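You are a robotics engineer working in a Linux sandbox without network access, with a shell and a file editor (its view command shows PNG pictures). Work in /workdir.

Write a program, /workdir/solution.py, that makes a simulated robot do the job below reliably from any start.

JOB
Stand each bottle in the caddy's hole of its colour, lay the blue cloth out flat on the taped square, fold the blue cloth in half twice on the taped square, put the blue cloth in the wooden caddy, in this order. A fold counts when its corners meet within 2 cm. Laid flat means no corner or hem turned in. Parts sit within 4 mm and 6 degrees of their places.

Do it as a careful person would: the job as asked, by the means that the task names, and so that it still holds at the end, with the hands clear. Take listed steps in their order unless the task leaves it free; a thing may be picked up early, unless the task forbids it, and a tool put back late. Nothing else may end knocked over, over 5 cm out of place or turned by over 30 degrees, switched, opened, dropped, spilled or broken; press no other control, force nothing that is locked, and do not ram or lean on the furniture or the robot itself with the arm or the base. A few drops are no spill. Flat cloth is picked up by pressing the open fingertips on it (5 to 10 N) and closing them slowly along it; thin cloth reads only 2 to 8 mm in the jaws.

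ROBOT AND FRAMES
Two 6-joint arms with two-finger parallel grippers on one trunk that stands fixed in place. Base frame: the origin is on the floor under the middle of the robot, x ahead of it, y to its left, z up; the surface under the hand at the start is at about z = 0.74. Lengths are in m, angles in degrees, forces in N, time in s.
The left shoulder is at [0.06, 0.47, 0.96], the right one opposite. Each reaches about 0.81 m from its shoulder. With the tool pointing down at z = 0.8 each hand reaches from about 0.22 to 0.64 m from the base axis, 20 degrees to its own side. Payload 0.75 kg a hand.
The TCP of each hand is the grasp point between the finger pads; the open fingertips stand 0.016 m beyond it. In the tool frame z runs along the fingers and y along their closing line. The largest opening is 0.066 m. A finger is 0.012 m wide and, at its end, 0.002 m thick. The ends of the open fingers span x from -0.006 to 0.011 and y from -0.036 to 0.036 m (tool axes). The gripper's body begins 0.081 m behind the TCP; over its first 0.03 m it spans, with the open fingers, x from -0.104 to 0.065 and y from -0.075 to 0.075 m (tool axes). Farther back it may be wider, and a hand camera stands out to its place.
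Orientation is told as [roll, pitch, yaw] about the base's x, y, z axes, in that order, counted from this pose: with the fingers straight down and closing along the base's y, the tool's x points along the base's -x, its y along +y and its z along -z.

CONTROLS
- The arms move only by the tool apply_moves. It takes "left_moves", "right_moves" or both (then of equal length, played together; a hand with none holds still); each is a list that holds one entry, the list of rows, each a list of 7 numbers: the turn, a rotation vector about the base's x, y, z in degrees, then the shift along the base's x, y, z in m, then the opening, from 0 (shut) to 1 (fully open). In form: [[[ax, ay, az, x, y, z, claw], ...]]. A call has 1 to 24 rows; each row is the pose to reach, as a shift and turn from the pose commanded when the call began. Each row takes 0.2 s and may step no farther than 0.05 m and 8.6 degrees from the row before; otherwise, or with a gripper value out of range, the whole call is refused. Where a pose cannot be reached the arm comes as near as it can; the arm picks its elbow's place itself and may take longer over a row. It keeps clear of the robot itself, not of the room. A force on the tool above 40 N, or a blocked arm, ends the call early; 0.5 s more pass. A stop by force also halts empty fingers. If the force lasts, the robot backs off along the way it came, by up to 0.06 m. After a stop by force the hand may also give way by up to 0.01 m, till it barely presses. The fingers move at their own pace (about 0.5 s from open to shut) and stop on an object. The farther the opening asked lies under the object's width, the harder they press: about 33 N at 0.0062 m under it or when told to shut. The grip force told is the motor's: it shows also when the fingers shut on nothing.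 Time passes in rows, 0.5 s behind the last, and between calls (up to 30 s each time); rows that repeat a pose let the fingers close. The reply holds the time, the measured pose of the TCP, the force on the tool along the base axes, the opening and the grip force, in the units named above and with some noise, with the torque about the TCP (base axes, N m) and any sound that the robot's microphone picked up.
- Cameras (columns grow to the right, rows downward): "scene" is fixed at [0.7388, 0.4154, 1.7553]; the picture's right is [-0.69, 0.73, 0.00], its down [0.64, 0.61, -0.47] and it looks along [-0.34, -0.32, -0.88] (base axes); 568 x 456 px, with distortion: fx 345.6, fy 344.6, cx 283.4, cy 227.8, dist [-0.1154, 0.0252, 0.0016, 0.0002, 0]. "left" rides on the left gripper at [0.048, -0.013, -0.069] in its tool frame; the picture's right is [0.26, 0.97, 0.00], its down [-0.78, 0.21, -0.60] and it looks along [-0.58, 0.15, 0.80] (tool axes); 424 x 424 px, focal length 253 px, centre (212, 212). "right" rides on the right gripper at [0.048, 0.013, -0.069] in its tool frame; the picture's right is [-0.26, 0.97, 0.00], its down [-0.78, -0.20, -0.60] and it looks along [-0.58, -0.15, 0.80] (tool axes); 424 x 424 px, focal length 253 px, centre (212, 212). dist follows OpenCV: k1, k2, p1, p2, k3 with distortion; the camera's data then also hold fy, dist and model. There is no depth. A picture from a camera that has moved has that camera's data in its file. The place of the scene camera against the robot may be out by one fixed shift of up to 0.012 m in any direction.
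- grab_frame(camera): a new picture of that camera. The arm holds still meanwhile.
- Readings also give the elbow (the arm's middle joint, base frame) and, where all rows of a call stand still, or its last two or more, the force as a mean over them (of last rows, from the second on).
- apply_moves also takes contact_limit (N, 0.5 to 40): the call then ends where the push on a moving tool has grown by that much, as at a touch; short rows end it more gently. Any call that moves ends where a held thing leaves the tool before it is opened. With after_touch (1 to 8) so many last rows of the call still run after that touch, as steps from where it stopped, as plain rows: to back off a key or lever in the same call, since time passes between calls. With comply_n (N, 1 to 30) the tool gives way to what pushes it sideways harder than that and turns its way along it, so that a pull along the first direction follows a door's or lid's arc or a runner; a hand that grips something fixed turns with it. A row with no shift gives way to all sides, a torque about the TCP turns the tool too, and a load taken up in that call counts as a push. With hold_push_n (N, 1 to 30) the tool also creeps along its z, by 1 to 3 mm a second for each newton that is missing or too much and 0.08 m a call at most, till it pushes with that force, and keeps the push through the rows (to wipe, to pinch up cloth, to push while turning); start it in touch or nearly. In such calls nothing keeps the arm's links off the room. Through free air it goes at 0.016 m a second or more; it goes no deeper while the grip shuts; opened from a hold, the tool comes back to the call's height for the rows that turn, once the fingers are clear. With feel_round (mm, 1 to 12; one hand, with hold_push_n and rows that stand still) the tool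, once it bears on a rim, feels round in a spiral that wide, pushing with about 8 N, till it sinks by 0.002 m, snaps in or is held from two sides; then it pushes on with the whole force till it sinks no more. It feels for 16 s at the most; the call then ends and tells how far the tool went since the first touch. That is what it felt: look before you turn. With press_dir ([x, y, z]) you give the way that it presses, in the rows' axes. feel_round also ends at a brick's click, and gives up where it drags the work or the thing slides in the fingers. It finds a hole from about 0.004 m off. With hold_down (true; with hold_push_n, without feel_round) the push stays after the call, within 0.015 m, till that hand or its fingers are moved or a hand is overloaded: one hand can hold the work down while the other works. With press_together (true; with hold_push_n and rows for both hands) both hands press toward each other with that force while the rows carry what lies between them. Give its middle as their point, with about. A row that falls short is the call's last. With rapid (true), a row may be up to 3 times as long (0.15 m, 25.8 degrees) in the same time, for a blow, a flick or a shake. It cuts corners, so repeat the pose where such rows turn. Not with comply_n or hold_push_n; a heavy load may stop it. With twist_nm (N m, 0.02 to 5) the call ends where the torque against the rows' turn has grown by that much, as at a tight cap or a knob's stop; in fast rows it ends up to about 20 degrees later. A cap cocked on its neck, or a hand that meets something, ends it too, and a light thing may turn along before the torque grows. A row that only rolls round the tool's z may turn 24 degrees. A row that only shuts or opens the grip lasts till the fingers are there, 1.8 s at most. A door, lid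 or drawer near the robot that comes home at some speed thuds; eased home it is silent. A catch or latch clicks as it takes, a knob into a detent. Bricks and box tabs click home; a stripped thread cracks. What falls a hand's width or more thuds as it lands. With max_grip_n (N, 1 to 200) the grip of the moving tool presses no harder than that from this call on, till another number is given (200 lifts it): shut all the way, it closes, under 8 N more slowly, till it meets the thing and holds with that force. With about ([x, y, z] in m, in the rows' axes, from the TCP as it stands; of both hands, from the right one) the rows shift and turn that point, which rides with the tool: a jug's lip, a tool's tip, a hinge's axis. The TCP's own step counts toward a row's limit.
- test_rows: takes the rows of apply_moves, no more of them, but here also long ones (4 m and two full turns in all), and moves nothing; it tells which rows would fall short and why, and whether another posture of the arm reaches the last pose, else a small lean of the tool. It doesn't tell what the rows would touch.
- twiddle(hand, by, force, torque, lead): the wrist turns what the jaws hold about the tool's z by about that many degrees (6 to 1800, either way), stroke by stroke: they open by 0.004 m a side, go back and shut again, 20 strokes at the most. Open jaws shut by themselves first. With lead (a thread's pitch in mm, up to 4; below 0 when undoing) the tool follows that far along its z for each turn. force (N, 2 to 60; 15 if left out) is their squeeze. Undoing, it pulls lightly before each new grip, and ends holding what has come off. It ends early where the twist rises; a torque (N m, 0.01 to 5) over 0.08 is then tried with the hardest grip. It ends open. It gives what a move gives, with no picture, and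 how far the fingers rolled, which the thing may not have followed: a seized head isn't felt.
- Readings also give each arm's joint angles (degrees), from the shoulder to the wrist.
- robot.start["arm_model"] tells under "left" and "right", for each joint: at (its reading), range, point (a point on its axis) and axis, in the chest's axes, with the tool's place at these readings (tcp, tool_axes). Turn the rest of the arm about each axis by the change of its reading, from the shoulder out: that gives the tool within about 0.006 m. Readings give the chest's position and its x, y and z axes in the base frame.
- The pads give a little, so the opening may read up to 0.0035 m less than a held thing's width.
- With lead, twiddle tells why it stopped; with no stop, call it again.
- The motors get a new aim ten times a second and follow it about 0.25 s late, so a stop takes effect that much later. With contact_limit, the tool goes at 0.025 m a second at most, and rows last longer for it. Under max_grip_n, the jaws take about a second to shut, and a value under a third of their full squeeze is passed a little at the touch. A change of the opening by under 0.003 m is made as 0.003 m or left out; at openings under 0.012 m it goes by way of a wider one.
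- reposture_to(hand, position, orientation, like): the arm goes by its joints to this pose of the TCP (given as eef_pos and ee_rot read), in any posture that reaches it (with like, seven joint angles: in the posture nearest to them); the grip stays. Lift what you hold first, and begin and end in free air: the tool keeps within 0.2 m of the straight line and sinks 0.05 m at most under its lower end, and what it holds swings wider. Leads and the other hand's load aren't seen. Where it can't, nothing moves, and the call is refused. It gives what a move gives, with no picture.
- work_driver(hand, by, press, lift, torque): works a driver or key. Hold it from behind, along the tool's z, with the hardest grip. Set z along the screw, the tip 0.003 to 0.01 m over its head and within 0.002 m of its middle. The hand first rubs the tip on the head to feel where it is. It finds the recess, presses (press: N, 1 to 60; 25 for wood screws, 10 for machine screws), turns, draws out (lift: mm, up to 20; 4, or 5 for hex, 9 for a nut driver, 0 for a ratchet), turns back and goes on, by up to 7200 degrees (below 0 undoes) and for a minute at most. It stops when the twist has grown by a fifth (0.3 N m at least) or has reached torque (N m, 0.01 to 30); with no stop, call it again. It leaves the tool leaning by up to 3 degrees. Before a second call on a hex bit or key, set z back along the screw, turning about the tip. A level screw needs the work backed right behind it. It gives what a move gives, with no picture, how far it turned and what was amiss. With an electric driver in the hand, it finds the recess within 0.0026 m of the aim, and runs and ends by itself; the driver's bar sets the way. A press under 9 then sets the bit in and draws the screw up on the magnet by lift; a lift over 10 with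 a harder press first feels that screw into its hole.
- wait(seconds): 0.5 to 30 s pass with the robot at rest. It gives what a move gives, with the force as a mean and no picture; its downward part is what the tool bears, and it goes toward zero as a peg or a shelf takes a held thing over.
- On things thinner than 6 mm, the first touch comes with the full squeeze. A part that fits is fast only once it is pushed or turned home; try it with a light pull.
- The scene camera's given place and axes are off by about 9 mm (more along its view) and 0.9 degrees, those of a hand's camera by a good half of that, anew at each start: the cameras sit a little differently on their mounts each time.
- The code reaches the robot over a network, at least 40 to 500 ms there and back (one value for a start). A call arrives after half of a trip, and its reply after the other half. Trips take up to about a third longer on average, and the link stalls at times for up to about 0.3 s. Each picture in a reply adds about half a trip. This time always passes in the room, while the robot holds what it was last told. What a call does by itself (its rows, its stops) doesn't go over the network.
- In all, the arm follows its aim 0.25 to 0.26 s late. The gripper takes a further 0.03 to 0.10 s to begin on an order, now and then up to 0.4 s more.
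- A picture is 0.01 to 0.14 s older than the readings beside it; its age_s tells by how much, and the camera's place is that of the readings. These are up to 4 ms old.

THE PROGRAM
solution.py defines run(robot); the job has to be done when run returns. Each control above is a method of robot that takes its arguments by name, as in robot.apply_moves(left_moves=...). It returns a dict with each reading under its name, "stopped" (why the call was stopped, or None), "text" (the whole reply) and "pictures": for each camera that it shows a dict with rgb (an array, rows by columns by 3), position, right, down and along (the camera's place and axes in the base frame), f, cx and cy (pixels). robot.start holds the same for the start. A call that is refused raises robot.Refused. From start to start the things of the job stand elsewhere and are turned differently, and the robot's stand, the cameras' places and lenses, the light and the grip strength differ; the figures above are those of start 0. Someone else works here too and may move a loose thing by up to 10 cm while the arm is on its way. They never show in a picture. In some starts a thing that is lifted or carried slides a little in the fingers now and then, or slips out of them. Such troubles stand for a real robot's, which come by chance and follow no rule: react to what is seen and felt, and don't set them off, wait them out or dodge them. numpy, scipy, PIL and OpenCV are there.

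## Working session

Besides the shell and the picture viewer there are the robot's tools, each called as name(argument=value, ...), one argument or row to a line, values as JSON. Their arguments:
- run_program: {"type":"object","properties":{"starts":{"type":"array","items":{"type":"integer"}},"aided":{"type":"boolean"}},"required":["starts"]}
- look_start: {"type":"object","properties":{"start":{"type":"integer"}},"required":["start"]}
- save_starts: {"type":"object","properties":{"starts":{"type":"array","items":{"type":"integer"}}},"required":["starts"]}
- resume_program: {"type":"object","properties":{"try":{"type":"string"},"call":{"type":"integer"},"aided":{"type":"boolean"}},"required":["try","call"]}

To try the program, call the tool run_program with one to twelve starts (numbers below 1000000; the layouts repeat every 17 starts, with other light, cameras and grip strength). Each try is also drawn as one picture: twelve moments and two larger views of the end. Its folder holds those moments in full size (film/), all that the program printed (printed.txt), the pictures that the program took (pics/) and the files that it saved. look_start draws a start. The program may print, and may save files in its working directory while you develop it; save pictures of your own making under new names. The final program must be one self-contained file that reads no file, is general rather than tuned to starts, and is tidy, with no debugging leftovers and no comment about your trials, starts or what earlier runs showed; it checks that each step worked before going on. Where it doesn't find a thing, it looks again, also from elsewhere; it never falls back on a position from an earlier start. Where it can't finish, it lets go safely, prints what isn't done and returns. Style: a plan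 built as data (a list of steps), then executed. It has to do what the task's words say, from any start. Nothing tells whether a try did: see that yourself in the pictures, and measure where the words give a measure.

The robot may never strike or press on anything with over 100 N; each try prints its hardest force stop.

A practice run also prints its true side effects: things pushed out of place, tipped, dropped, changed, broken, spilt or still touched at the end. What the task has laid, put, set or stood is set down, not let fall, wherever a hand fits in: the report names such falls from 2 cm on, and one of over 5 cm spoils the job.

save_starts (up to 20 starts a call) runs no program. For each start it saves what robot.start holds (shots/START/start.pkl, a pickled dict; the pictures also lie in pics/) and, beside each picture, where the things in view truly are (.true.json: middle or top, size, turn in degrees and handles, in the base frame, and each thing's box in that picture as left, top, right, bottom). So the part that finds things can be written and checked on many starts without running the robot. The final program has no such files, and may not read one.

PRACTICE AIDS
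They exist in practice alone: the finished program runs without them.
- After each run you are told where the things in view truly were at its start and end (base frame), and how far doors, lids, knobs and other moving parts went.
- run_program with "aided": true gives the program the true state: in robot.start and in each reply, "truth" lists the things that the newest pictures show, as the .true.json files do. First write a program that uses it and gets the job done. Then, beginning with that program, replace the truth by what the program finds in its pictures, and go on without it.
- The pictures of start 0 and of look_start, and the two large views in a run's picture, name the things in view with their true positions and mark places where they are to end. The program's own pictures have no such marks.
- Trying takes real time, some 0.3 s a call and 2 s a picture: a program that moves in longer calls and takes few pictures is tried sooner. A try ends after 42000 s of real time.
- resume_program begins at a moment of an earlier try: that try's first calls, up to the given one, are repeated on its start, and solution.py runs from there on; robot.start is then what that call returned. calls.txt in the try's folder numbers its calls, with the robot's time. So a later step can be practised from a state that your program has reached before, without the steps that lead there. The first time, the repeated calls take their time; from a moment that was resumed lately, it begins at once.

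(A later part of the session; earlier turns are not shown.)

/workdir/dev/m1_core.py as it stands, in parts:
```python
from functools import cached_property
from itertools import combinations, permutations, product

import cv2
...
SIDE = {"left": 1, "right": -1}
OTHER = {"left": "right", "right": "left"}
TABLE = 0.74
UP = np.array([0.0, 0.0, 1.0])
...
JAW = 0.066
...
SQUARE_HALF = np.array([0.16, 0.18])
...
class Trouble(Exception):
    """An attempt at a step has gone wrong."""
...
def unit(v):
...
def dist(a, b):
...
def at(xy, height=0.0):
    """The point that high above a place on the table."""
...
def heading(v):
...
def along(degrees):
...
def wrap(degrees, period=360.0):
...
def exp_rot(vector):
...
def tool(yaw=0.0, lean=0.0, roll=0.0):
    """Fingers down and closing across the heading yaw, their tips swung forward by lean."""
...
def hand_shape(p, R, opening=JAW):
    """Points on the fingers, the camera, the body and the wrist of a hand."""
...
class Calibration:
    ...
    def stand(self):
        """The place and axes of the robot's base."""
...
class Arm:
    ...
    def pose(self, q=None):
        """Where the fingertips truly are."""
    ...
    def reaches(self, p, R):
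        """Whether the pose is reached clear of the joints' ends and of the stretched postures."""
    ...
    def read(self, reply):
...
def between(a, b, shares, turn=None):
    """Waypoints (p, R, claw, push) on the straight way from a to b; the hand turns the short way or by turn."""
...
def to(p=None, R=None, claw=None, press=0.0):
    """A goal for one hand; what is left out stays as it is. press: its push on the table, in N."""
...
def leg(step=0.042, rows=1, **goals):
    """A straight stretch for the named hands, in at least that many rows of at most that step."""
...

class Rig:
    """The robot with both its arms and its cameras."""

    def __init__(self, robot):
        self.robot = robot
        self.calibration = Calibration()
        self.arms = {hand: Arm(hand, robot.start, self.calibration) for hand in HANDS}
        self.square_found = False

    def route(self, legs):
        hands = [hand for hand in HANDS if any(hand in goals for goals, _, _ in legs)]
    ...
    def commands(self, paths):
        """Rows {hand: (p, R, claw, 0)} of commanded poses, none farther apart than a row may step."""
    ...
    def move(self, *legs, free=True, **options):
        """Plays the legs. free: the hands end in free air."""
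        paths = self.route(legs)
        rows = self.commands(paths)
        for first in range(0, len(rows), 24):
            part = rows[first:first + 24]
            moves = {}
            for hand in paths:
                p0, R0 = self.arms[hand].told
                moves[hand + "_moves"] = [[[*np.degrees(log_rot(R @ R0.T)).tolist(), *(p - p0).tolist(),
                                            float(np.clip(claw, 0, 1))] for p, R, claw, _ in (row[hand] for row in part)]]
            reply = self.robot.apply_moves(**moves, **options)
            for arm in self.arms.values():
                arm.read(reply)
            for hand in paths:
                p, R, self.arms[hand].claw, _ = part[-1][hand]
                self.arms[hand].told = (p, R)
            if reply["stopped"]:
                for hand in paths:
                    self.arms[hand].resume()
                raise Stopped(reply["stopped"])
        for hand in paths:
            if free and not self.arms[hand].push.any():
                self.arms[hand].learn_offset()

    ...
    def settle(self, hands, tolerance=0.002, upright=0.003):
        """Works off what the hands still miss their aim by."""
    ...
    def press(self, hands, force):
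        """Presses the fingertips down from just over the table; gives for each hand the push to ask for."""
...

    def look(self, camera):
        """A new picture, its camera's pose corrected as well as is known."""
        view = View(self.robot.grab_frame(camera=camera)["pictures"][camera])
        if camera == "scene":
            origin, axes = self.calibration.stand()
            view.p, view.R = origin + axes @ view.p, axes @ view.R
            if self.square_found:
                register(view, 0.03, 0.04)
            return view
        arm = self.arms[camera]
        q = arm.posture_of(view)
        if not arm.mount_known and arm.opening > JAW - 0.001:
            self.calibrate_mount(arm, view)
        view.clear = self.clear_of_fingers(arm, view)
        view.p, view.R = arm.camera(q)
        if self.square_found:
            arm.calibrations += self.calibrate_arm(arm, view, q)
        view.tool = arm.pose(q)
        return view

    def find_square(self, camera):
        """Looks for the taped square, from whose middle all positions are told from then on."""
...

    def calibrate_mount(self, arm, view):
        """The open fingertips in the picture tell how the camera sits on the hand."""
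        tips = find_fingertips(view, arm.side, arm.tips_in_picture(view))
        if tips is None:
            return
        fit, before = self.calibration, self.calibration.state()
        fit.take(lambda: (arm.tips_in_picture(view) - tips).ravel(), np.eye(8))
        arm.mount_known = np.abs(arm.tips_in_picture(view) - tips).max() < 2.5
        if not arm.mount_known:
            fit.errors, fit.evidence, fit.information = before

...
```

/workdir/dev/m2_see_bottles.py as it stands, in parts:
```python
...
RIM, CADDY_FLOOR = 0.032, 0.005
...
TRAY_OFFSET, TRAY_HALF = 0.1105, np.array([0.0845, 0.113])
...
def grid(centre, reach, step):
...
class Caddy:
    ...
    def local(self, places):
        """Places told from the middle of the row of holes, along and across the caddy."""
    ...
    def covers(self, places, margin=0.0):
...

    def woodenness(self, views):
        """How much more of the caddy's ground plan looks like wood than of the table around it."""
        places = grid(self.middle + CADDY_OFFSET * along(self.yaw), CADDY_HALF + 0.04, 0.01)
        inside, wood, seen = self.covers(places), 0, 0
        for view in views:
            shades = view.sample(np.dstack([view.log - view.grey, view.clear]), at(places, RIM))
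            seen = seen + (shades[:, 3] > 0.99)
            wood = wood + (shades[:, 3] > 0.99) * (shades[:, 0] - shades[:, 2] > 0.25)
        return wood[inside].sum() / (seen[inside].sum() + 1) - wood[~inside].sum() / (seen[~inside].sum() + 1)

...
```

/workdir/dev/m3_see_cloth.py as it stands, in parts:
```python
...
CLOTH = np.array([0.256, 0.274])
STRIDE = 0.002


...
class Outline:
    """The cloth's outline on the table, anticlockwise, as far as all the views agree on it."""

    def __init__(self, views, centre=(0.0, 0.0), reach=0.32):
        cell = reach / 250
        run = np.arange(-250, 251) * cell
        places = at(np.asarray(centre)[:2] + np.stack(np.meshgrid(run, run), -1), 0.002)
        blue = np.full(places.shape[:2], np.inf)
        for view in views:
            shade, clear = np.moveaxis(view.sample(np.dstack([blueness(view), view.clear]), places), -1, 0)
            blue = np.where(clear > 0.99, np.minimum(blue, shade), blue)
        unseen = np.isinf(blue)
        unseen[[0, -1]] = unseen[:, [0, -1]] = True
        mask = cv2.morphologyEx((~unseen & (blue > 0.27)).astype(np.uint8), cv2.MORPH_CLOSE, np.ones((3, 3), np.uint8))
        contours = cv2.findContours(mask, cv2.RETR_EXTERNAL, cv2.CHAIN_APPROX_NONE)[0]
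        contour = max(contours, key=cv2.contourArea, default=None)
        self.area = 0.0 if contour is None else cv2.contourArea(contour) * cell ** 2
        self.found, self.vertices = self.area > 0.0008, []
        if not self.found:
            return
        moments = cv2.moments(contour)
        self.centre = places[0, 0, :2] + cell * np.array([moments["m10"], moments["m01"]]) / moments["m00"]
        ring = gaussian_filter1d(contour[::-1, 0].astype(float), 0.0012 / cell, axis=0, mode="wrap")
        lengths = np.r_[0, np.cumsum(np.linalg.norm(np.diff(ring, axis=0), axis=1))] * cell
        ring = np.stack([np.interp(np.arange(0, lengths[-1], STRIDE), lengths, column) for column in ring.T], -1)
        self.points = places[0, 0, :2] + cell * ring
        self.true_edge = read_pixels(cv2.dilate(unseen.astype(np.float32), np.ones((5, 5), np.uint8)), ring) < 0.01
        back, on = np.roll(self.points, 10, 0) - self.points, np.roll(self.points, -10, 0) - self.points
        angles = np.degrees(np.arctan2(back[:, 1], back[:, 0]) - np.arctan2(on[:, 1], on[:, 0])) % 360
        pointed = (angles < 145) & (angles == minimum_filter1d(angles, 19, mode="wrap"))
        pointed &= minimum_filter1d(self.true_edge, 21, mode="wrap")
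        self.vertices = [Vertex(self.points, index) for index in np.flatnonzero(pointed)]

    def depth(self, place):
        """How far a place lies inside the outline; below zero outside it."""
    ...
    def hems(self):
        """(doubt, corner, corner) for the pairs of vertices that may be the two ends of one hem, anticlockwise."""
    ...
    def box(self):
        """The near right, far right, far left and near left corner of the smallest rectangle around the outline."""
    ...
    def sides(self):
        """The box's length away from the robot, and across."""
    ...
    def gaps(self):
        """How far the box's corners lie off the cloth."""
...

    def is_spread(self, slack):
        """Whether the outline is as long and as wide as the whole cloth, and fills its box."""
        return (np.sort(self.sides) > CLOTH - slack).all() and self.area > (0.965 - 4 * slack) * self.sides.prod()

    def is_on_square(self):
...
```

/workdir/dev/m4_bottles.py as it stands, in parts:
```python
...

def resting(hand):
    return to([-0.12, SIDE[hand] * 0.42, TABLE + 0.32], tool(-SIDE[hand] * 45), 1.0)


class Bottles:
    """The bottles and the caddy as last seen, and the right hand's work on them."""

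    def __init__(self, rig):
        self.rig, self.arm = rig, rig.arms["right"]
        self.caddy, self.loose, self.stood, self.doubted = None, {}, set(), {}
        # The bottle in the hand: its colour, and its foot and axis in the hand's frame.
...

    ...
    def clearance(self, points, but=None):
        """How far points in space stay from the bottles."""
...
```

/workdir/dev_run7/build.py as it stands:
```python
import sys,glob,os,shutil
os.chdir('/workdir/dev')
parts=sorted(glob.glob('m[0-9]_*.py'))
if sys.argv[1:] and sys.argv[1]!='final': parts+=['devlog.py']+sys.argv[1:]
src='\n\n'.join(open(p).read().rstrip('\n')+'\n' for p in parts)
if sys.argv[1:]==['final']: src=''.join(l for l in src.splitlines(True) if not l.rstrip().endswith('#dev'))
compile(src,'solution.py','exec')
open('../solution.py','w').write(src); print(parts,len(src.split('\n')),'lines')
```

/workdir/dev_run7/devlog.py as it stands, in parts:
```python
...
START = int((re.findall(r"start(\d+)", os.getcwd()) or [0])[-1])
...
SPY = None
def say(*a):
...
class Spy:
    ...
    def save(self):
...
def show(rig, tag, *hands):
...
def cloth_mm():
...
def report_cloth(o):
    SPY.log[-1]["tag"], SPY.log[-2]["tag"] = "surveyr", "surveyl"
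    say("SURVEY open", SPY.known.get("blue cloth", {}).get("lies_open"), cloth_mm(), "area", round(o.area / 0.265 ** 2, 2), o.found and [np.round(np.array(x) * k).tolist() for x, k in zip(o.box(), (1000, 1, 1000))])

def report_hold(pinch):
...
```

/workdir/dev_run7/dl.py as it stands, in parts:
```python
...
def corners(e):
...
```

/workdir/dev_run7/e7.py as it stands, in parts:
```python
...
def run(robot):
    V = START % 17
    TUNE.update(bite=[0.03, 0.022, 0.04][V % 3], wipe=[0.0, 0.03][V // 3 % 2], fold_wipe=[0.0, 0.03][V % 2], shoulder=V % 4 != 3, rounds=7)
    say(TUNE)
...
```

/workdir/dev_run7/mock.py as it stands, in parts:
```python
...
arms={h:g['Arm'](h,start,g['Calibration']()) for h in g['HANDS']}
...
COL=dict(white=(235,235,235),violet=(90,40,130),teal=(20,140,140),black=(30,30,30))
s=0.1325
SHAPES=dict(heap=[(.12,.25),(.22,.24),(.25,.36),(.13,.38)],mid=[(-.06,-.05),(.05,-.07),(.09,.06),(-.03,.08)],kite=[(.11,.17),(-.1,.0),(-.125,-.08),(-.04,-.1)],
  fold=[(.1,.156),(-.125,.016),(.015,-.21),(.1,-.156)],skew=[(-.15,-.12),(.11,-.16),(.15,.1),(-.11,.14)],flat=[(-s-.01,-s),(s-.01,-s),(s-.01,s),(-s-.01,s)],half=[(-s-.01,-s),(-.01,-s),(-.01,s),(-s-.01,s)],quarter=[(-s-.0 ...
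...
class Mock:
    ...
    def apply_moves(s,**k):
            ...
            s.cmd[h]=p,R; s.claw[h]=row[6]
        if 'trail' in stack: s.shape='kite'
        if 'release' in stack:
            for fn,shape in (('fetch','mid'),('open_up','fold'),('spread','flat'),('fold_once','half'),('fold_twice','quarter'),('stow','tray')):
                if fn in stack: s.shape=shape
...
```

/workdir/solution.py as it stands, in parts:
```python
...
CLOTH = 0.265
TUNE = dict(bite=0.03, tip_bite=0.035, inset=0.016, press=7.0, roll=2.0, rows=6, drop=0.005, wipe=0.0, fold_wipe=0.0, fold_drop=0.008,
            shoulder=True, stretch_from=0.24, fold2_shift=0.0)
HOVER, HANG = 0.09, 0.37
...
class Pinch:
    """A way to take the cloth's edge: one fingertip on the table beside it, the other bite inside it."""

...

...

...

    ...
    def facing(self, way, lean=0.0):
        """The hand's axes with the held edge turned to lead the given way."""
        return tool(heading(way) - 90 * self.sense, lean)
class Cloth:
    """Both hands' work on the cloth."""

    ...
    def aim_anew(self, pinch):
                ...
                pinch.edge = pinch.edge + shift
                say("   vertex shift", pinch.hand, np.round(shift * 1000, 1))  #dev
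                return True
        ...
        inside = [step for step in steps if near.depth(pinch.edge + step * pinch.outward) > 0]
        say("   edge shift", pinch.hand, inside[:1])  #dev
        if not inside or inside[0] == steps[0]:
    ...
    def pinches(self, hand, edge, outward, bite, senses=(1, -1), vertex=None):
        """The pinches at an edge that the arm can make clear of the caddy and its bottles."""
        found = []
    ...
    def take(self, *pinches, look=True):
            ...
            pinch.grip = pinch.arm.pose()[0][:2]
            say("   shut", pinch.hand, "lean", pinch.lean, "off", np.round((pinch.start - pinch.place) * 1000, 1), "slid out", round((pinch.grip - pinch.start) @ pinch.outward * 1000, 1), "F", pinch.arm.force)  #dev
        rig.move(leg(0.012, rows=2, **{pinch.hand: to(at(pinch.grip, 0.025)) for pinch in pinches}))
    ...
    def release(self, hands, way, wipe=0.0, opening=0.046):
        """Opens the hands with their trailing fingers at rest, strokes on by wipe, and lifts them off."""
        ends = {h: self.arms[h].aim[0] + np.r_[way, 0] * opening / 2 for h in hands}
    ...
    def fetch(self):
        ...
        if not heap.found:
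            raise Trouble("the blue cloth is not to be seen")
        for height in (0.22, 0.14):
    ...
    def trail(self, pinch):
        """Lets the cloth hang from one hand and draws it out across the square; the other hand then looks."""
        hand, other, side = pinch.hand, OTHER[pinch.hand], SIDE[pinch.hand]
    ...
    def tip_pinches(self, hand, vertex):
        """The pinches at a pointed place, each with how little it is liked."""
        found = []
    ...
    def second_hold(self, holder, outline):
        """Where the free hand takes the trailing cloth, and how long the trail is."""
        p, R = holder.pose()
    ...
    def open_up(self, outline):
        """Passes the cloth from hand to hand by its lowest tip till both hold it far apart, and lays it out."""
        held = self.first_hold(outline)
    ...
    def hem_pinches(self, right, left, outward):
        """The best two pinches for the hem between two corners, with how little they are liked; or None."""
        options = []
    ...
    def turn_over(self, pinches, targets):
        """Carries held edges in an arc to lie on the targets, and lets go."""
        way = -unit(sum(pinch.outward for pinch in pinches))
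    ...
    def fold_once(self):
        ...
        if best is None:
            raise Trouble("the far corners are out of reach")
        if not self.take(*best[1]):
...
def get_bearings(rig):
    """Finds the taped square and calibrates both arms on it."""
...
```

```bash
cd /workdir/dev; cat > m5_cloth.py <<'E'
# ---------------------------------------------------------------- handling the cloth

TUNE = dict(bite=0.028, tip_bite=0.035, fold_bite=0.024, fold_wipe=0.03, fold2_shift=0.0, stow="spine", stow_bite=0.028, stow_wipe=0.0, stroke=0.004)
HOVER, HANG = 0.09, 0.37
INSET, PRESS, LAYER = 0.016, 7.0, 0.002
AHEAD, NOWHERE = np.array([1.0, 0.0]), np.zeros(2)
NEAR_EDGE = -0.19
# Where the left hand goes to look for the cloth, and the right hand likewise: place and heading.
SEARCH = (((-0.05, 0.3), 0), ((-0.05, 0.12), -30), ((-0.08, 0.5), 40))


def overlooking(hand):
    return to([-0.08, SIDE[hand] * 0.21, TABLE + 0.35], tool(-SIDE[hand] * 90, 10), 1.0)


class Pinch:
    """A way to take the cloth's edge: one fingertip on the table beside it, the other bite inside it."""

    def __init__(self, arm, edge, outward, bite, sense, lean, layers=1, vertex=None):
        self.arm, self.hand, self.edge, self.outward, self.bite = arm, arm.name, edge, outward, bite
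        self.sense, self.lean, self.layers, self.vertex = sense, lean, layers, vertex
        self.opening, self.yaw = min(JAW, bite + 0.02), heading(outward) - 90 * sense
        self.R = exp_rot(np.cross(UP, [*outward, 0]) * np.radians(1 + layers)) @ tool(self.yaw, lean)
        # Where the hand stood before and after it shut.
        self.start = self.grip = None

    @property
    def place(self):
        return self.edge + self.outward * (self.opening / 2 - self.bite)

    @cached_property
    def shape(self):
        return hand_shape(at(self.place), self.R, self.opening)

    @property
    def awkwardness(self):
        return abs(self.lean) / 20 + max(0.0, abs(wrap(self.yaw - self.arm.facing(self.place))) - 100) / 40

    def facing(self, way, lean=0.0):
        """The hand's axes with the held edge turned to lead the given way."""
        return tool(heading(way) - 90 * self.sense, lean)


def easiest(pinches):
    if not pinches:
        raise Trouble("the cloth is out of reach")
    return min(pinches, key=lambda pinch: pinch.awkwardness)


class Cloth:
    """Both hands' work on the cloth."""

    def __init__(self, rig, bottles):
        self.rig, self.bottles, self.arms = rig, bottles, rig.arms
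        self.chance = np.random.default_rng(0)
        self.seen, self.seen_at = None, None
        self.spreads, self.strokes, self.near_misses, self.flat_sides = 0, 0, 0, CLOTH

    # Looking.

    def outline(self):
        """The cloth on and around the square, seen anew if a hand has moved since."""
        if self.seen_at != self.rig.moves:
            self.rig.move(leg(**{hand: overlooking(hand) for hand in HANDS}), leg(rows=2, left=to(), right=to()))
            self.seen, self.seen_at = Outline([self.rig.look(hand) for hand in HANDS]), self.rig.moves
            report_cloth(self.seen)  #dev
        return self.seen

    def find(self):
        """The cloth wherever it lies."""
        heap = Outline([self.rig.look("scene")], (0.05, 0.0), 0.65)
        for place, yaw in SEARCH:
            if heap.area > HEAP_AREA:
                break
            self.rig.move(leg(**{h: to(at(np.array(place) * [1, SIDE[h]], 0.35), tool(SIDE[h] * yaw), 1.0) for h in HANDS}),
                          leg(left=to(), right=to()))
            heap = max((Outline([self.rig.look(h)], (0.05, 0.0), 0.65) for h in HANDS), key=lambda found: found.area)
        if heap.area < HEAP_AREA:
            raise Trouble("the blue cloth is not to be seen")
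        return heap

    def aim_anew(self, pinch):
        """Corrects a pinch by a look from close above."""
        near = Outline([self.rig.look(pinch.hand)], pinch.place, 0.16)
        if pinch.vertex is not None:
            shifts = [v.place - pinch.vertex.place for v in near.vertices if v.outward @ pinch.vertex.outward > 0.8]
            shift = min(shifts, key=np.linalg.norm, default=np.ones(2))
            if np.linalg.norm(shift) < 0.018:
                pinch.edge = pinch.edge + shift
                say("   vertex shift", pinch.hand, np.round(shift * 1000, 1))  #dev
                return
        steps = np.arange(0.025, -0.025, -0.001)
        inside = [step for step in steps if near.found and near.depth(pinch.edge + step * pinch.outward) > 0]
        say("   edge shift", pinch.hand, inside[:1])  #dev
        if not inside or inside[0] == steps[0]:
            raise Trouble("the cloth's edge is not where it was")
        pinch.edge = pinch.edge + inside[0] * pinch.outward

    # Pinching.

    def pinches(self, hand, edge, outward, bite, senses=(1, -1), **more):
        """The pinches at an edge that the arm can make clear of the caddy and its bottles."""
        options = [Pinch(self.arms[hand], edge, outward, bite, sense, lean, **more)
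                   for sense, lean in product(senses, (0, 8, 16, 24, 32, -8, -16))]
        return [pinch for pinch in options if pinch.place[0] > NEAR_EDGE and self.is_clear(pinch.shape)
                and all(pinch.arm.reaches(at(pinch.place, height), pinch.R) for height in (0, 0.04))]

    def is_clear(self, shape):
        caddy, low = self.bottles.caddy, shape[shape[:, 2] < TABLE + RIM + 0.008, :2]
        return self.bottles.clearance(shape) > 0.012 and not (caddy.covers(low, 0.008) & ~caddy.in_tray(low, -0.008)).any()

    def holds(self, hand):
        return self.arms[hand].claw < 0.01 and self.arms[hand].opening > 0.0004

    def take(self, *pinches, look=True):
        """Presses the open fingertips down, shuts them slowly and lifts a little."""
        rig, hands = self.rig, [pinch.hand for pinch in pinches]

        def at_height(height):
            floors = {p: p.layers * LAYER / 2 + CADDY_FLOOR * self.bottles.caddy.in_tray(p.place) for p in pinches}
            return {p.hand: to(at(p.place, floors[p] + height), p.R, p.opening / JAW) for p in pinches}

        if look:
            rig.move(leg(**{p.hand: to(at(p.place, HOVER), p.R, 1.0) for p in pinches}), leg(**{h: to() for h in hands}))
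            for pinch in pinches:
                self.aim_anew(pinch)
        rig.move(leg(0.03, **at_height(0.02)), leg(0.01, **at_height(0.007)))
        rig.settle(hands, 0.003)
        rig.move(leg(**at_height(0.0)), free=False)
        push = rig.press(hands, PRESS)
        for pinch in pinches:
            pinch.start = pinch.arm.pose()[0][:2]
            rig.look(pinch.hand, "down")  #dev
        for rows in (6, 2, 1):
            with suppress(Stopped):
                rig.move(leg(rows=rows, **{h: to(claw=0.0, press=push[h] + 1) for h in hands}),
                         leg(rows=2, **{h: to(press=push[h]) for h in hands}), free=False, max_grip_n=200)
                break
        for pinch in pinches:
            pinch.grip = pinch.arm.pose()[0][:2]
            say("   shut", pinch.hand, "lean", pinch.lean, "off", np.round((pinch.start - pinch.place) * 1000, 1), "slid out", round((pinch.grip - pinch.start) @ pinch.outward * 1000, 1), "F", pinch.arm.force)  #dev
        rig.move(leg(0.012, rows=2, **{pinch.hand: to(at(pinch.grip, 0.028)) for pinch in pinches}))
        for pinch in pinches:  #dev
            rig.look(pinch.hand, "up"); report_hold(pinch)  #dev
        self.check_holds(hands)

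    def check_holds(self, hands):
        if not all(self.holds(hand) for hand in hands):
            raise Trouble("the cloth is not in the fingers")

    def release(self, hands, way=NOWHERE, wipe=0.0, opening=0.046, lift=HOVER):
        """Opens the hands with their trailing fingers at rest, strokes on by wipe, and lifts them off."""
        ends = {h: self.arms[h].aim[0] + np.r_[way, 0] * opening / 2 for h in hands}
        self.rig.move(leg(rows=3, **{h: to(ends[h], claw=opening / JAW) for h in hands}),
                      leg(0.012, rows=2, **{h: to(ends[h] + np.r_[way, 0] * wipe) for h in hands}),
                      leg(0.025, **{h: to(ends[h] + np.r_[way, 0] * wipe + lift * UP) for h in hands}), free=False)

    def heap_on_square(self, hand):
        """Carries the cloth that hangs from one hand to the square, and draws it out there."""
        mirror = [1, SIDE[hand]]
        self.rig.move(leg(0.03, **{hand: to(at(self.arms[hand].aim[0], 0.3))}), leg(**{OTHER[hand]: resting(OTHER[hand])}),
                      leg(**{hand: to(at(np.array([-0.1, -0.05]) * mirror, 0.27), tool(-45 * SIDE[hand]))}),
                      leg(0.035, **{hand: to(at(np.array([0.03, 0.05]) * mirror, 0.05))}),
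                      leg(0.03, **{hand: to(at(np.array([0.07, 0.08]) * mirror, 0.02))}))
        self.release([hand])

    def set_free(self):
        """Lays down what the hands still hold, and lifts them off."""
        holding = [hand for hand in HANDS if self.holds(hand)]
        places = {hand: self.arms[hand].aim[0] for hand in HANDS}
        empty = {h: to(at(places[h], max(0.14, places[h][2] - TABLE)), claw=1.0) for h in HANDS if h not in holding}
        if empty:
            self.rig.move(leg(rows=2, **{h: to(claw=max(self.arms[h].claw, 0.5)) for h in empty}), leg(0.03, **empty))
        if len(holding) == 1 and (places[holding[0]][2] > TABLE + 0.15 or (np.abs(places[holding[0]][:2]) > SQUARE_HALF).any()):
            self.heap_on_square(holding[0])
        elif holding:
            middle = np.mean([places[h][:2] for h in holding], 0)
            shift = np.clip(middle, -0.12, 0.12) - middle
            self.rig.move(leg(0.03, **{h: to(at(places[h][:2] + shift, 0.012)) for h in holding}), free=False)
            self.release(holding)

    # Bringing it to the square.

    def middle_pinch(self, heap):
        """A pinch with both fingertips on the cloth, as near its middle as may be."""
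        spots = [spot for spot in grid(heap.centre, 0.16, 0.02) if heap.depth(spot) > 0.012]
        for spot in sorted(spots, key=lambda spot: dist(spot, heap.centre)):
            hand = HANDS[int(spot[1] < 0)]
            ways = [along(self.arms[hand].facing(spot) + 90 + turn) for turn in (0, -45, 45)]
            options = [pinch for way in ways for pinch in self.pinches(hand, spot + 0.013 * way, way, 0.046, [1], layers=2)]
            if options:
                return easiest(options)
        raise Trouble("the cloth is out of reach")

    def fetch(self):
        """Takes the cloth by its middle and lays it on the square."""
        pinch = self.middle_pinch(self.find())
        for height in (0.22, 0.14):
            hand = pinch.hand
            self.rig.move(leg(**{hand: to(at(pinch.place, height), pinch.R, 1.0), OTHER[hand]: resting(OTHER[hand])}), leg(**{hand: to()}))
            heap = Outline([self.rig.look(hand)], pinch.place, 0.22)
            if not heap.found:
                raise Trouble("the cloth is not where it was")
            pinch = self.middle_pinch(heap)
        say("FETCH", pinch.hand, pinch.place)  #dev
        self.rig.move(leg(**{pinch.hand: to(at(pinch.place, HOVER), pinch.R, 1.0)}))
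        self.take(pinch, look=False)
        self.heap_on_square(pinch.hand)

    # Opening it up.

    def trail(self, pinch):
        """Lets the cloth hang from one hand and draws it out across the square; the other hand then looks."""
        hand, other, side = pinch.hand, OTHER[pinch.hand], SIDE[pinch.hand]
        start, end = np.array([-0.18, -0.14 * side]), np.array([0.11, 0.17 * side])
        way = unit(end - start)
        R = tool(heading(way) - 90 * side)
        self.rig.move(leg(**{hand: to(at((pinch.grip + start) / 2, 0.25)), other: resting(other)}),
                      leg(**{hand: to(at(start, HANG), R)}), leg(rows=3, **{hand: to()}),
                      leg(0.035, **{hand: to(at(end - 0.11 * way, 0.04))}), leg(0.03, **{hand: to(at(end, 0.02))}))
        self.check_holds([hand])
        self.rig.move(leg(**{other: overlooking(other)}), leg(**{other: to()}))
        outline = Outline([self.rig.look(other)])
        SPY.log[-1]["tag"] = "trail"; report_hold(pinch)  #dev
        return outline

    def tip_pinches(self, hand, vertex):
        """The pinches at a pointed place, each with how little it is liked."""
        return [(pinch.awkwardness + abs(turn) / 25 + 1.5 * (pinch.sense != SIDE[hand]), pinch) for turn in (0, -25, 25)
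                for pinch in self.pinches(hand, vertex.place, along(heading(vertex.outward) + turn), TUNE["tip_bite"], vertex=vertex)]

    def first_hold(self, outline):
        options = [(min(vertex.unlike_corner, 6.0) + cost / 2 + self.chance.random(), pinch)
                   for vertex in sorted(outline.vertices, key=lambda v: v.unlike_corner)[:5]
                   for hand in HANDS for cost, pinch in self.tip_pinches(hand, vertex)]
        return min(options, key=lambda option: option[0], default=(0, None))[1]

    def second_hold(self, holder, outline):
        """Where the free hand takes the trailing cloth, and how long the trail is."""
        p, R = holder.pose()
        length = np.linalg.norm(outline.points - p[:2], axis=1).max() if outline.found else 0.0
        options = []
        for vertex in outline.vertices:
            span, flaw = dist(vertex.place, p[:2]), min(vertex.unlike_corner, 4.0) / 2
            dislike = flaw + 60 * (length - span)
            if length > 0.29:
                dislike = min(dislike + 1.5, 2 * flaw + 60 * max(0.0, span - 0.265) + 100 * max(0.0, 0.21 - span))
            if dislike < 6:
                options += [(dislike + cost / 3, pinch) for cost, pinch in self.tip_pinches(OTHER[holder.name], vertex)
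                            if cdist(pinch.shape, hand_shape(p, R)).min() > 0.035]
        if not options:
            raise Trouble("the trailing cloth shows no tip to take")
        return min(options, key=lambda option: option[0])[1], length

    def open_up(self, held):
        """Passes the cloth from hand to hand by its lowest tip till both hold it far apart, and lays it out."""
        say("OPEN UP", held.hand, np.round(held.edge, 3), round(held.vertex.unlike_corner, 1))  #dev
        self.rig.move(leg(**{OTHER[held.hand]: resting(OTHER[held.hand])}))
        self.take(held)
        for passes in range(4):
            second, length = self.second_hold(held.arm, self.trail(held))
            say("TRAIL", round(length, 3), (np.round(second.edge, 3), round(dist(second.edge, held.arm.pose()[0][:2]), 3), round(second.vertex.angle), round(second.vertex.unlike_corner, 1)))  #dev
            self.take(second)
            if length > 0.24 or passes == 3:
                break
            self.release([held.hand])
            held = second
        self.lay_out(AHEAD, dict.fromkeys(HANDS, tool(0)), 0.11, 0.36)
        self.release(HANDS)

    def lay_out(self, way, axes, end, widest):
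        """Lets the cloth hang taut between both hands and draws it out on the square, the given way."""
        rig = self.rig
        left, right = (self.arms[h].pose()[0][:2] for h in HANDS)
        width, turn = dist(left, right) - 0.01, wrap(heading(left - right) - 90)

        def pair(middle, height, share=0.0):
            return {h: to(at(middle + SIDE[h] * width / 2 * along(90 + share * turn), height), None if share else axes[h]) for h in HANDS}

        start = -0.21 * way
        halfway = {h: (*goal[:1], between((*self.arms[h].aim, 0, 0), (goal[0], axes[h], 0, 0), [0.5])[0][1], *goal[2:])
                   for h, goal in pair((left + right) / 4 + 0.3 * start, 0.24, 0.5).items()}
        rig.move(leg(0.03, **pair((left + right) / 2, 0.14, 1.0)), leg(**halfway), leg(**pair(0.6 * start, 0.3)), leg(**pair(start, 0.28)))
        while width < widest:
            self.check_holds(HANDS)
            width += 0.012
            rig.move(leg(rows=2, **pair(start, 0.28)), free=False)
            reached = dist(*(self.arms[h].pose()[0] for h in HANDS))
            say("   stretch", round(width, 3), round(reached, 3), [self.arms[h].force.tolist() for h in HANDS], [self.arms[h].opening for h in HANDS])  #dev
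            if reached < width - 0.009:
                width = reached - 0.001
                break
        self.check_holds(HANDS)
        rig.look("scene", "hang")  #dev
        rig.move(leg(rows=2, **pair(start, 0.28)), leg(0.03, **pair((end - 0.07) * way, 0.04)),
                 leg(0.02, **pair((end - 0.01) * way, 0.015)), leg(0.01, **pair(end * way, 0.005)), free=False)
        show(rig, "laid"); [rig.look(h, "laid") for h in HANDS]  #dev

    def hem_pinches(self, left, right, outward, bite):
        """The best two pinches for the hem between two corners, with how little they are liked; or None."""
        options = []
        for hand, corner, other in (("left", left, right), ("right", right, left)):
            inward = unit(other.place - corner.place)
            sense = 1 if wrap(heading(outward) - heading(inward)) > 0 else -1
            options.append(self.pinches(hand, corner.place + INSET * inward, outward, bite, [sense], vertex=corner))
        pairs = [(sum(abs(pinch.lean - 16) / 30 for pinch in pair), pair) for pair in product(*options)
                 if cdist(pair[0].shape, pair[1].shape).min() > 0.045]
        return min(pairs, key=lambda option: option[0], default=None)

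    def best_hem(self, outline):
        """The two pinches for the likeliest hem that the hands can take, or None."""
        options = []
        for doubt, first, second in sorted(outline.hems(), key=lambda hem: hem[0])[:6]:
            outward = along(heading(second.place - first.place) - 90)
            best = self.hem_pinches(*sorted((first, second), key=lambda vertex: -vertex.place[1]), outward, TUNE["bite"])
            say("  hem", round(doubt, 1), np.round(first.place, 3), np.round(second.place, 3), best and (round(best[0], 1), [p.lean for p in best[1]]))  #dev
            if best:
                options.append((doubt + best[0] / 2 + (1 + self.spreads) * self.chance.random(), best[1]))
        return min(options, key=lambda option: option[0], default=(0, None))[1]

    def spread(self, pair):
        """Takes the cloth by the ends of one hem and lays it out."""
        say("SPREAD", [np.round(p.edge, 3) for p in pair])  #dev
        self.take(*pair)
        way = AHEAD * pair[0].sense
        self.lay_out(way, {pinch.hand: pinch.facing(way, 16) for pinch in pair}, CLOTH.mean() / 2 - pair[0].bite - 0.012 * way[0], 0.245)
        self.release(HANDS, way, 0.03)

    def stroke(self, corner, outward):
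        """Strokes a curled corner outward with the shut fingertips, just clear of the flat cloth."""
        pinch = easiest([pinch for hand in HANDS for pinch in self.pinches(hand, corner, outward, 0.01)])
        hand, R, start = pinch.hand, tool(pinch.yaw, pinch.lean), corner - 0.07 * outward
        say("STROKE", hand, corner)  #dev
        self.rig.move(leg(**{hand: to(at(start, HOVER), R, 1.0), OTHER[hand]: resting(OTHER[hand])}), leg(**{hand: to()}))
        self.rig.look(hand, "before")  #dev
        self.rig.move(leg(0.03, **{hand: to(at(start, 0.025), claw=0.05)}), leg(0.008, **{hand: to(at(start, 0.012))}))
        self.rig.settle([hand], 0.004, 0.001)
        self.rig.move(leg(0.004, **{hand: to(at(start, TUNE["stroke"]))}), leg(0.012, **{hand: to(at(corner + 0.005 * outward, TUNE["stroke"]))}), free=False)
        show(self.rig, "stroked", hand); self.rig.look(hand, "stroked")  #dev
        self.rig.move(leg(0.025, **{hand: to(at(corner + 0.005 * outward, HOVER), claw=1.0)}))
        self.rig.look(hand, "after")  #dev

    def is_flat(self):
        outline, slack = self.outline(), 0.007 + 0.001 * min(self.near_misses, 4)
        flat = outline.found and outline.is_spread(slack) and outline.gaps.max() < 0.005 + slack and outline.is_on_square()
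        if flat:
            self.flat_sides = outline.sides
        return flat

    def flatten(self):
        """Does the next thing toward a cloth that lies flat on the square."""
        outline = self.outline()
        if outline.area < HEAP_AREA or np.abs(outline.centre).max() > SQUARE_HALF.min():
            return self.fetch()
        self.near_misses += outline.is_spread(0.015)
        if outline.is_spread(0.015) and outline.is_on_square() and 0.011 < outline.gaps.max() < 0.035 and self.strokes < 2:
            self.strokes += 1
            corner = outline.box[outline.gaps.argmax()]
            return self.stroke(corner, unit(corner - outline.centre))
        pair = self.spreads < 4 and self.best_hem(outline)
        self.spreads, self.strokes = (self.spreads + 1 if pair else 0), 0
        if pair:
            return self.spread(pair)
        held = self.first_hold(outline)
        return self.open_up(held) if held else self.fetch()

    # Folding.

    def turn_over(self, pinches, targets):
        """Carries held edges in an arc to lie on the targets, and lets go."""
        hands, way = [pinch.hand for pinch in pinches], -unit(sum(pinch.outward for pinch in pinches))
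        ends = {}
        for pinch, target in zip(pinches, targets):
            dragged = pinch.opening / 2 + (pinch.grip - pinch.start) @ pinch.outward
            ends[pinch.hand] = target + pinch.outward * (dragged + pinch.bite - 0.004)
            say("   target", pinch.hand, np.round(target * 1000), "dragged", round(dragged * 1000), "end", np.round(ends[pinch.hand] * 1000))  #dev
        rise = np.mean([dist(pinch.grip, ends[pinch.hand]) for pinch in pinches]) / 2

        def station(share, height):
            return leg(0.025, **{p.hand: to(at(p.grip + share * (ends[p.hand] - p.grip), height)) for p in pinches})

        self.rig.move(station(0.2, 0.52 * rise), station(0.5, 0.85 * rise), station(0.75, 0.6 * rise))
        [self.rig.look(h, "arc") for h in hands]; say("   corners", cloth_mm())  #dev
        self.rig.move(station(0.96, 0.028), station(0.98, 0.02))
        self.check_holds(hands)
        self.rig.settle(hands, 0.003, 0.002)
        self.rig.move(leg(0.008, **{p.hand: to(at(ends[p.hand], 0.004 + 2 * p.layers * LAYER)) for p in pinches}), free=False)
        show(self.rig, "set", *hands); [self.rig.look(h, "set") for h in hands]; say("   corners", cloth_mm())  #dev
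        self.release(hands, way, TUNE["fold_wipe"], pinches[0].opening)
        [self.rig.look(h, "off") for h in hands]; say("   corners", cloth_mm())  #dev

    def fold_once(self):
        """Lays the far hem on the near one."""
        say("FOLD 1")  #dev
        near_right, far_right, far_left, near_left = self.outline().corners()
        best = self.hem_pinches(far_left, far_right, along(heading(far_left.place - far_right.place) - 90), TUNE["fold_bite"])
        if best is None:
            raise Trouble("the far corners are out of reach")
        self.take(*best[1])
        inward = INSET * unit(near_right.place - near_left.place)
        self.turn_over(best[1], (near_left.place + inward, near_right.place - inward))

    def is_folded(self, parts):
        outline = self.outline()
        return outline.found and (np.abs(outline.sides - self.flat_sides / parts) < 0.035).all() and outline.area > 0.75 * outline.sides.prod()

    def is_halved(self):
        return self.is_folded([2, 1])

    def fold_twice(self):
        """Lays the left end of the halved cloth on its right end."""
        say("FOLD 2")  #dev
        near_right, far_right, far_left, near_left = self.outline().corners()
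        share = 0.5 - TUNE["fold2_shift"]
        edge, target = (near.place + share * (far.place - near.place) for near, far in ((near_left, far_left), (near_right, far_right)))
        pinch = easiest(self.pinches("left", edge, unit(edge - target), TUNE["fold_bite"], [1], layers=2))
        self.rig.move(leg(right=resting("right")))
        self.take(pinch)
        self.turn_over([pinch], [target])

    def is_quartered(self):
        return self.is_folded([2, 2])

    # Putting it away.

    def stow(self):
        """Takes the folded cloth by one side and draws it into the caddy's tray."""
        say("STOW", TUNE["stow"])  #dev
        outline, caddy = self.outline(), self.bottles.caddy
        near_right, far_right, far_left, near_left = outline.box
        edge = {"spine": near_left + far_left, "open": near_right + far_right, "hems": near_left + near_right, "far": far_left + far_right, "corner": 2 * near_right}[TUNE["stow"]] / 2
        middle = outline.box.mean(0)
        pinch = easiest(self.pinches("right", edge, unit(edge - middle), TUNE["stow_bite"], layers=4))
        self.rig.move(leg(left=resting("left")))
        self.take(pinch)
        way = along(caddy.yaw + (45 if TUNE["stow"] == "corner" else 90) * pinch.sense)
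        hang = 2 * dist(edge, middle) - pinch.bite
        R, end = pinch.facing(way, -5), caddy.tray + way * (hang - pinch.bite) / 2
        start, height = end - (hang + 0.01) * way, hang + 0.08
        self.rig.move(leg(0.02, right=to(at((pinch.grip + middle) / 2, 0.6 * hang))), leg(0.025, right=to(at(middle + [0.03, 0], height))),
                      leg(0.03, right=to(at(caddy.tray + 0.19 * along(caddy.yaw + 80), height), R)),
                      leg(0.025, right=to(at(start, height))), leg(rows=3, right=to()))
        self.rig.look("scene", "hang"); self.rig.look("right", "hangr"); say("   corners", cloth_mm())  #dev
        self.check_holds(["right"])
        self.rig.move(leg(0.02, right=to(at(start, CADDY_FLOOR + hang + 0.015))),
                      leg(0.015, right=to(at(end - 0.02 * way, CADDY_FLOOR + 0.03))),
                      leg(0.01, right=to(at(end, CADDY_FLOOR + 0.012))), free=False)
        self.rig.look("right", "set"); say("   corners", cloth_mm())  #dev
        self.release(["right"], way, TUNE["stow_wipe"], 0.036, 0.14)

    def is_stowed(self):
        if self.seen_at == self.rig.moves and self.is_quartered() and self.outline().is_on_square():
            return False
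        caddy = self.bottles.caddy
        self.rig.move(leg(right=to(at(caddy.tray, 0.2), tool(caddy.yaw), 1.0)), leg(rows=2, right=to()))
        outline = Outline([self.rig.look("right")], caddy.tray, 0.2, CADDY_FLOOR + 4 * LAYER)
        SPY.log[-1]["tag"] = "end"; say("END", cloth_mm(), outline.found and (np.round(outline.sides, 3), np.round(outline.gaps, 3)))  #dev
        return outline.area > HEAP_AREA and caddy.in_tray(outline.points, 0.004).all()
E
cat > m6_plan.py <<'E'
# ---------------------------------------------------------------- the plan

class Step(NamedTuple):
    """One part of the job. act is repeated till is_done sees its result; set_free tidies up after a mishap."""

    name: str
    is_done: Callable
    act: Callable
    set_free: Callable
    tries: int
    # Whether the step can only begin on what the one before it has left.
    builds_on_last: bool = False


def make_plan(rig):
    bottles = Bottles(rig)
    cloth = Cloth(rig, bottles)
    return [
        Step("find the taped square", rig.has_bearings, rig.get_bearings, rig.rest, 3),
        Step("stand each bottle in its hole", bottles.all_stand, bottles.stand_next, bottles.set_free, 20),
        Step("lay the cloth flat on the square", cloth.is_flat, cloth.flatten, cloth.set_free, TUNE.get("rounds", 40)),
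        Step("fold the cloth in half", cloth.is_halved, cloth.fold_once, cloth.set_free, 8, True),
        Step("fold the cloth in half again", cloth.is_quartered, cloth.fold_twice, cloth.set_free, 8, True),
        Step("put the cloth in the caddy", cloth.is_stowed, cloth.stow, cloth.set_free, 6, True),
        Step("take the hands clear", rig.is_resting, rig.rest, rig.rest, 2),
    ]


def execute(plan, mishaps):
    """Works through the plan, going back where an earlier result is lost; gives the steps left undone."""
    index, tries = 0, [0] * len(plan)
    while index < len(plan):
        step = plan[index]
        try:
            if step.is_done():
                say("DONE", step.name); SPY.save()  #dev
                index += 1
                continue
            if step.builds_on_last and not plan[index - 1].is_done():
                index -= 1
                continue
            if tries[index] < step.tries and not TUNE.get("late", bool)():
                step.act()
        except mishaps as mishap:
            print(f"{step.name}: {mishap}")
            say("MISHAP", step.name, mishap)  #dev
            for _ in range(3):
                with suppress(*mishaps):
                    step.set_free()
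                    break
        tries[index] += 1
        if tries[index] > step.tries:
            break
    return plan[index:]


def run(robot):
    rig, mishaps = Rig(robot), (Trouble, robot.Refused)
    undone = execute(make_plan(rig), mishaps)
    if undone:
        with suppress(*mishaps):
            rig.rest()
    print("Not done: " + "; ".join(step.name for step in undone) if undone else "All steps are done.")
E
python3 - <<'E'
s=open('m1_core.py').read()
s=s.replace("from functools import cached_property\nfrom itertools import combinations, permutations, product\n","from contextlib import suppress\nfrom functools import cached_property\nfrom itertools import permutations, product\nfrom typing import Callable, NamedTuple\n")
s=s.replace('''        self.square_found = False

''','''        self.square_found, self.moves = False, 0

''')
s=s.replace('''        paths = self.route(legs)
        rows = self.commands(paths)
''','''        paths = self.route(legs)
        rows = self.commands(paths)
        self.moves += 1
''')
s=s.replace('''class Rig:
''','''def resting(hand):
    return to([-0.12, SIDE[hand] * 0.42, TABLE + 0.32], tool(-SIDE[hand] * 45), 1.0)


class Rig:
''')
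s=s.replace('''    def look(self, camera):
''','''    def rest(self):
        """Lifts both hands and takes them aside."""
        if self.square_found:
            self.move(leg(**{h: to(at(arm.aim[0], max(0.2, arm.aim[0][2] - TABLE))) for h, arm in self.arms.items()}),
                      leg(**{hand: resting(hand) for hand in HANDS}))

    def is_resting(self):
        return all(dist(arm.pose()[0], resting(hand)[0]) < 0.05 for hand, arm in self.arms.items())

    def look(self, camera):
''')
s=s.replace('''    def calibrate_mount(self''','''    def get_bearings(self):
        """Finds the taped square and calibrates both arms on it."""
        for hand in HANDS:
            self.look(hand)
        if not self.square_found and not any(self.find_square(camera) for camera in ("scene", *HANDS)):
            self.move(leg(**{hand: to([0.3, SIDE[hand] * 0.25, TABLE + 0.35], tool(-SIDE[hand] * 70), 1.0) for hand in HANDS}))
            raise Trouble("the taped square is not to be seen")
        for place, height, yaw, lean in (((-0.08, 0.21), 0.35, -90, 10), ((0.0, 0.2), 0.24, -90, 0), ((-0.12, 0.16), 0.25, -20, 0)):
            self.move(leg(**{h: to(at(np.array(place) * [1, SIDE[h]], height), tool(SIDE[h] * yaw, lean), 1.0) for h in HANDS}),
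                      leg(left=to(), right=to()))
            for hand in HANDS:
                self.look(hand)
        say("calibrated", [(a.calibrations, a.mount_known) for a in self.arms.values()], self.calibration.stand()[0])  #dev
        self.move(leg(left=resting("left")))

    def has_bearings(self):
        return all(arm.calibrations > 0 for arm in self.arms.values())

    def calibrate_mount(self''')
open('m1_core.py','w').write(s)
s=open('m4_bottles.py').read()
a=s.index('def resting'); b=s.index('class Bottles')
open('m4_bottles.py','w').write(s[:a]+s[b:])
s=open('m2_see_bottles.py').read()
s=s.replace('''    def woodenness(self''','''    def in_tray(self, places, margin=0.0):
        return (np.abs(self.local(places) - [TRAY_OFFSET, 0]) < TRAY_HALF + margin).all(-1)

    def woodenness(self''')
open('m2_see_bottles.py','w').write(s)
s=open('m3_see_cloth.py').read()
s=s.replace("STRIDE = 0.002\n","HEAP_AREA, STRIDE = 0.006, 0.002\n").replace("reach=0.32):","reach=0.32, height=0.002):").replace("-1), 0.002)","-1), height)")
s=s.replace('''    def is_spread(self''','''    def corners(self):
        """The vertices at the box's four corners."""
        if len(self.vertices) < 4:
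            raise Trouble("the cloth shows no four corners")
        return [min(self.vertices, key=lambda vertex: dist(vertex.place, corner)) for corner in self.box]

    def is_spread(self''')
open('m3_see_cloth.py','w').write(s)
s=open('devlog.py').read()
s=s.replace('''o.found and [np.round(np.array(x) * k).tolist() for x, k in zip(o.box(), (1000, 1, 1000))])''','''o.found and [np.round(np.array(x) * k).astype(int).tolist() for x, k in zip((o.sides, o.skew, o.gaps), (1000, 1, 1000))])''')
open('devlog.py','w').write(s)
E
python3 t32.py 7; cat > e8.py <<'E'
_run = run
@harness
def run(robot):
    global BOTTLE_GRIP
    V, t0 = START % 17, time.time()
    TUNE.update(stow=["spine", "open", "hems", "corner"][V % 4], fold_bite=[0.02, 0.028, 0.024][V % 3], fold_wipe=[0.03, 0.0][V // 3 % 2],
                fold2_shift=[0.0, 0.2][V // 2 % 2], stroke=[0.003, 0.005][V % 2], rounds=14, late=lambda: time.time() - t0 > 4200)
    BOTTLE_GRIP = [12.0, 16.0][V // 4 % 2]
    say(TUNE, BOTTLE_GRIP)
    _run(robot)
E
python3 - <<'E'
s=open('/workdir/dev/mock.py').read()
s=s.replace("if 'trail' in stack: s.shape='kite'","if 'trail' in stack: s.shape='kite'\n        if 'stroke' in stack: s.shape='flat'")
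s=s.replace("('spread','flat')","('spread','curl')").replace("  tray=[","  curl=[(-s-.01,-s+.025),(-s+.015,-s),(s-.01,-s),(s-.01,s),(-s-.01,s)],tray=[").replace("s=0.1325\n","s=0.1345\n")
open('/workdir/dev/mock.py','w').write(s)
E
python3 build.py e8.py; timeout 550 python3 mock.py > ../tmp/mock.txt 2>&1; grep -v "settle\|press\|hold\|shut\|shift\|corners\|stretch\|rated\|in hole\|ring\|entered" ../tmp/mock.txt | cut -c1-170 | tail -50
```

```text
o0.27:  o0.28:  o0.28:  o0.28:-4.2,-6.7,-6.9  o0.28:-6.3  o0.29:-5.3,-7.5  o0.31:  o0.31:  o0.32:  o0.32:  o0.35:+6.7  o0.35:-5.9  o0.37:  o0.37:  o0.37:+6.5  o0.39:  o0.39:-5.1  o0.3:  o0.3:-4.4,-5.0,-7.2  o0.43:  o0.46:  o0.46:+5.2,-6.1,-6.9  o0.47:+5.7,+6.8,+6.8  o0.49:+4.1  o0.4:  o0.51:+5.5,+6.6  o0.52:+3.6,+5.1,-7.0  o0.52:-2.9,+5.2,-6.0  o0.53:+3.9,+4.4  o0.57:+4.3,+5.8,+7.0  o0.5:+4.0,+7.3  o0.5:+6.8  o0.5:-4.7  o0.64:+2.0,-4.7,-5.5  o0.64:+2.2,+4.8  o0.65:+3.2,-6.2,+6.7  o0.65:-3.2,+5.1  o0.66:+2.5,-4.8,-7.2  o0.66:+2.6,+7.2  o0.68:+3.2,-4.3,+5.3  o0.68:+4.0,+4.0  o0.69:+2.0,+4.6  o0.72:+4.1,-4.5,+5.0  o0.81:+2.9,+3.1,+3.8  o0.89:+1.6,+1.8,+3.3  o0.8:+2.0,+3.9,-6.7
['m1_core.py', 'm2_see_bottles.py', 'm3_see_cloth.py', 'm4_bottles.py', 'm5_cloth.py', 'm6_plan.py', 'devlog.py', 'e8.py'] 1935 lines
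[215 t=312.6] BOTTLES caddy [-0.0673 -0.3502] 0.0 btvw true [-0.0675 -0.35    0.756 ] stood {} loose {'violet': ([0.1, 0.5], 0.0, 0), 'teal': ([0.1, 0.4], 0.0, 0), 'black
[217 t=315.1] BOTTLES caddy [-0.0673 -0.3502] 0.0 btvw true [-0.0675 -0.35    0.756 ] stood {} loose {'violet': ([0.1, 0.5], 0.0, 0), 'teal': ([0.1, 0.4], 0.0, 0), 'black
[219 t=317.6] BOTTLES caddy [-0.0673 -0.3502] 0.0 btvw true [-0.0675 -0.35    0.756 ] stood {} loose {'violet': ([0.1, 0.5], 0.0, 0), 'teal': ([0.1, 0.4], 0.0, 0), 'black
[221 t=321.7] BOTTLES caddy [-0.0673 -0.3502] 0.0 btvw true [-0.0675 -0.35    0.756 ] stood {} loose {'violet': ([0.1, 0.5], 0.0, 0), 'teal': ([0.1, 0.4], 0.0, 0), 'black
stand each bottle in its hole: the caddy or a bottle is not to be seen
[221 t=321.7] MISHAP stand each bottle in its hole the caddy or a bottle is not to be seen
[226 t=328.4] BOTTLES caddy [-0.0673 -0.3498] 0.0 btvw true [-0.0675 -0.35    0.756 ] stood {} loose {'teal': ([0.1, 0.4], 0.0, 0), 'black': ([0.0, 0.0], 0.0, 0), 'violet
[228 t=332.3] BOTTLES caddy [-0.0673 -0.3498] 0.0 btvw true [-0.0675 -0.35    0.756 ] stood {} loose {'violet': ([0.1, 0.5], 0.0, 0), 'teal': ([0.1, 0.4], 0.0, 0), 'black
[230 t=334.8] BOTTLES caddy [-0.0673 -0.3498] 0.0 btvw true [-0.0675 -0.35    0.756 ] stood {} loose {'violet': ([0.1, 0.5], 0.0, 0), 'teal': ([0.1, 0.4], 0.0, 0), 'black
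[232 t=337.3] BOTTLES caddy [-0.0673 -0.3498] 0.0 btvw true [-0.0675 -0.35    0.756 ] stood {} loose {'violet': ([0.1, 0.5], 0.0, 0), 'teal': ([0.1, 0.4], 0.0, 0), 'black
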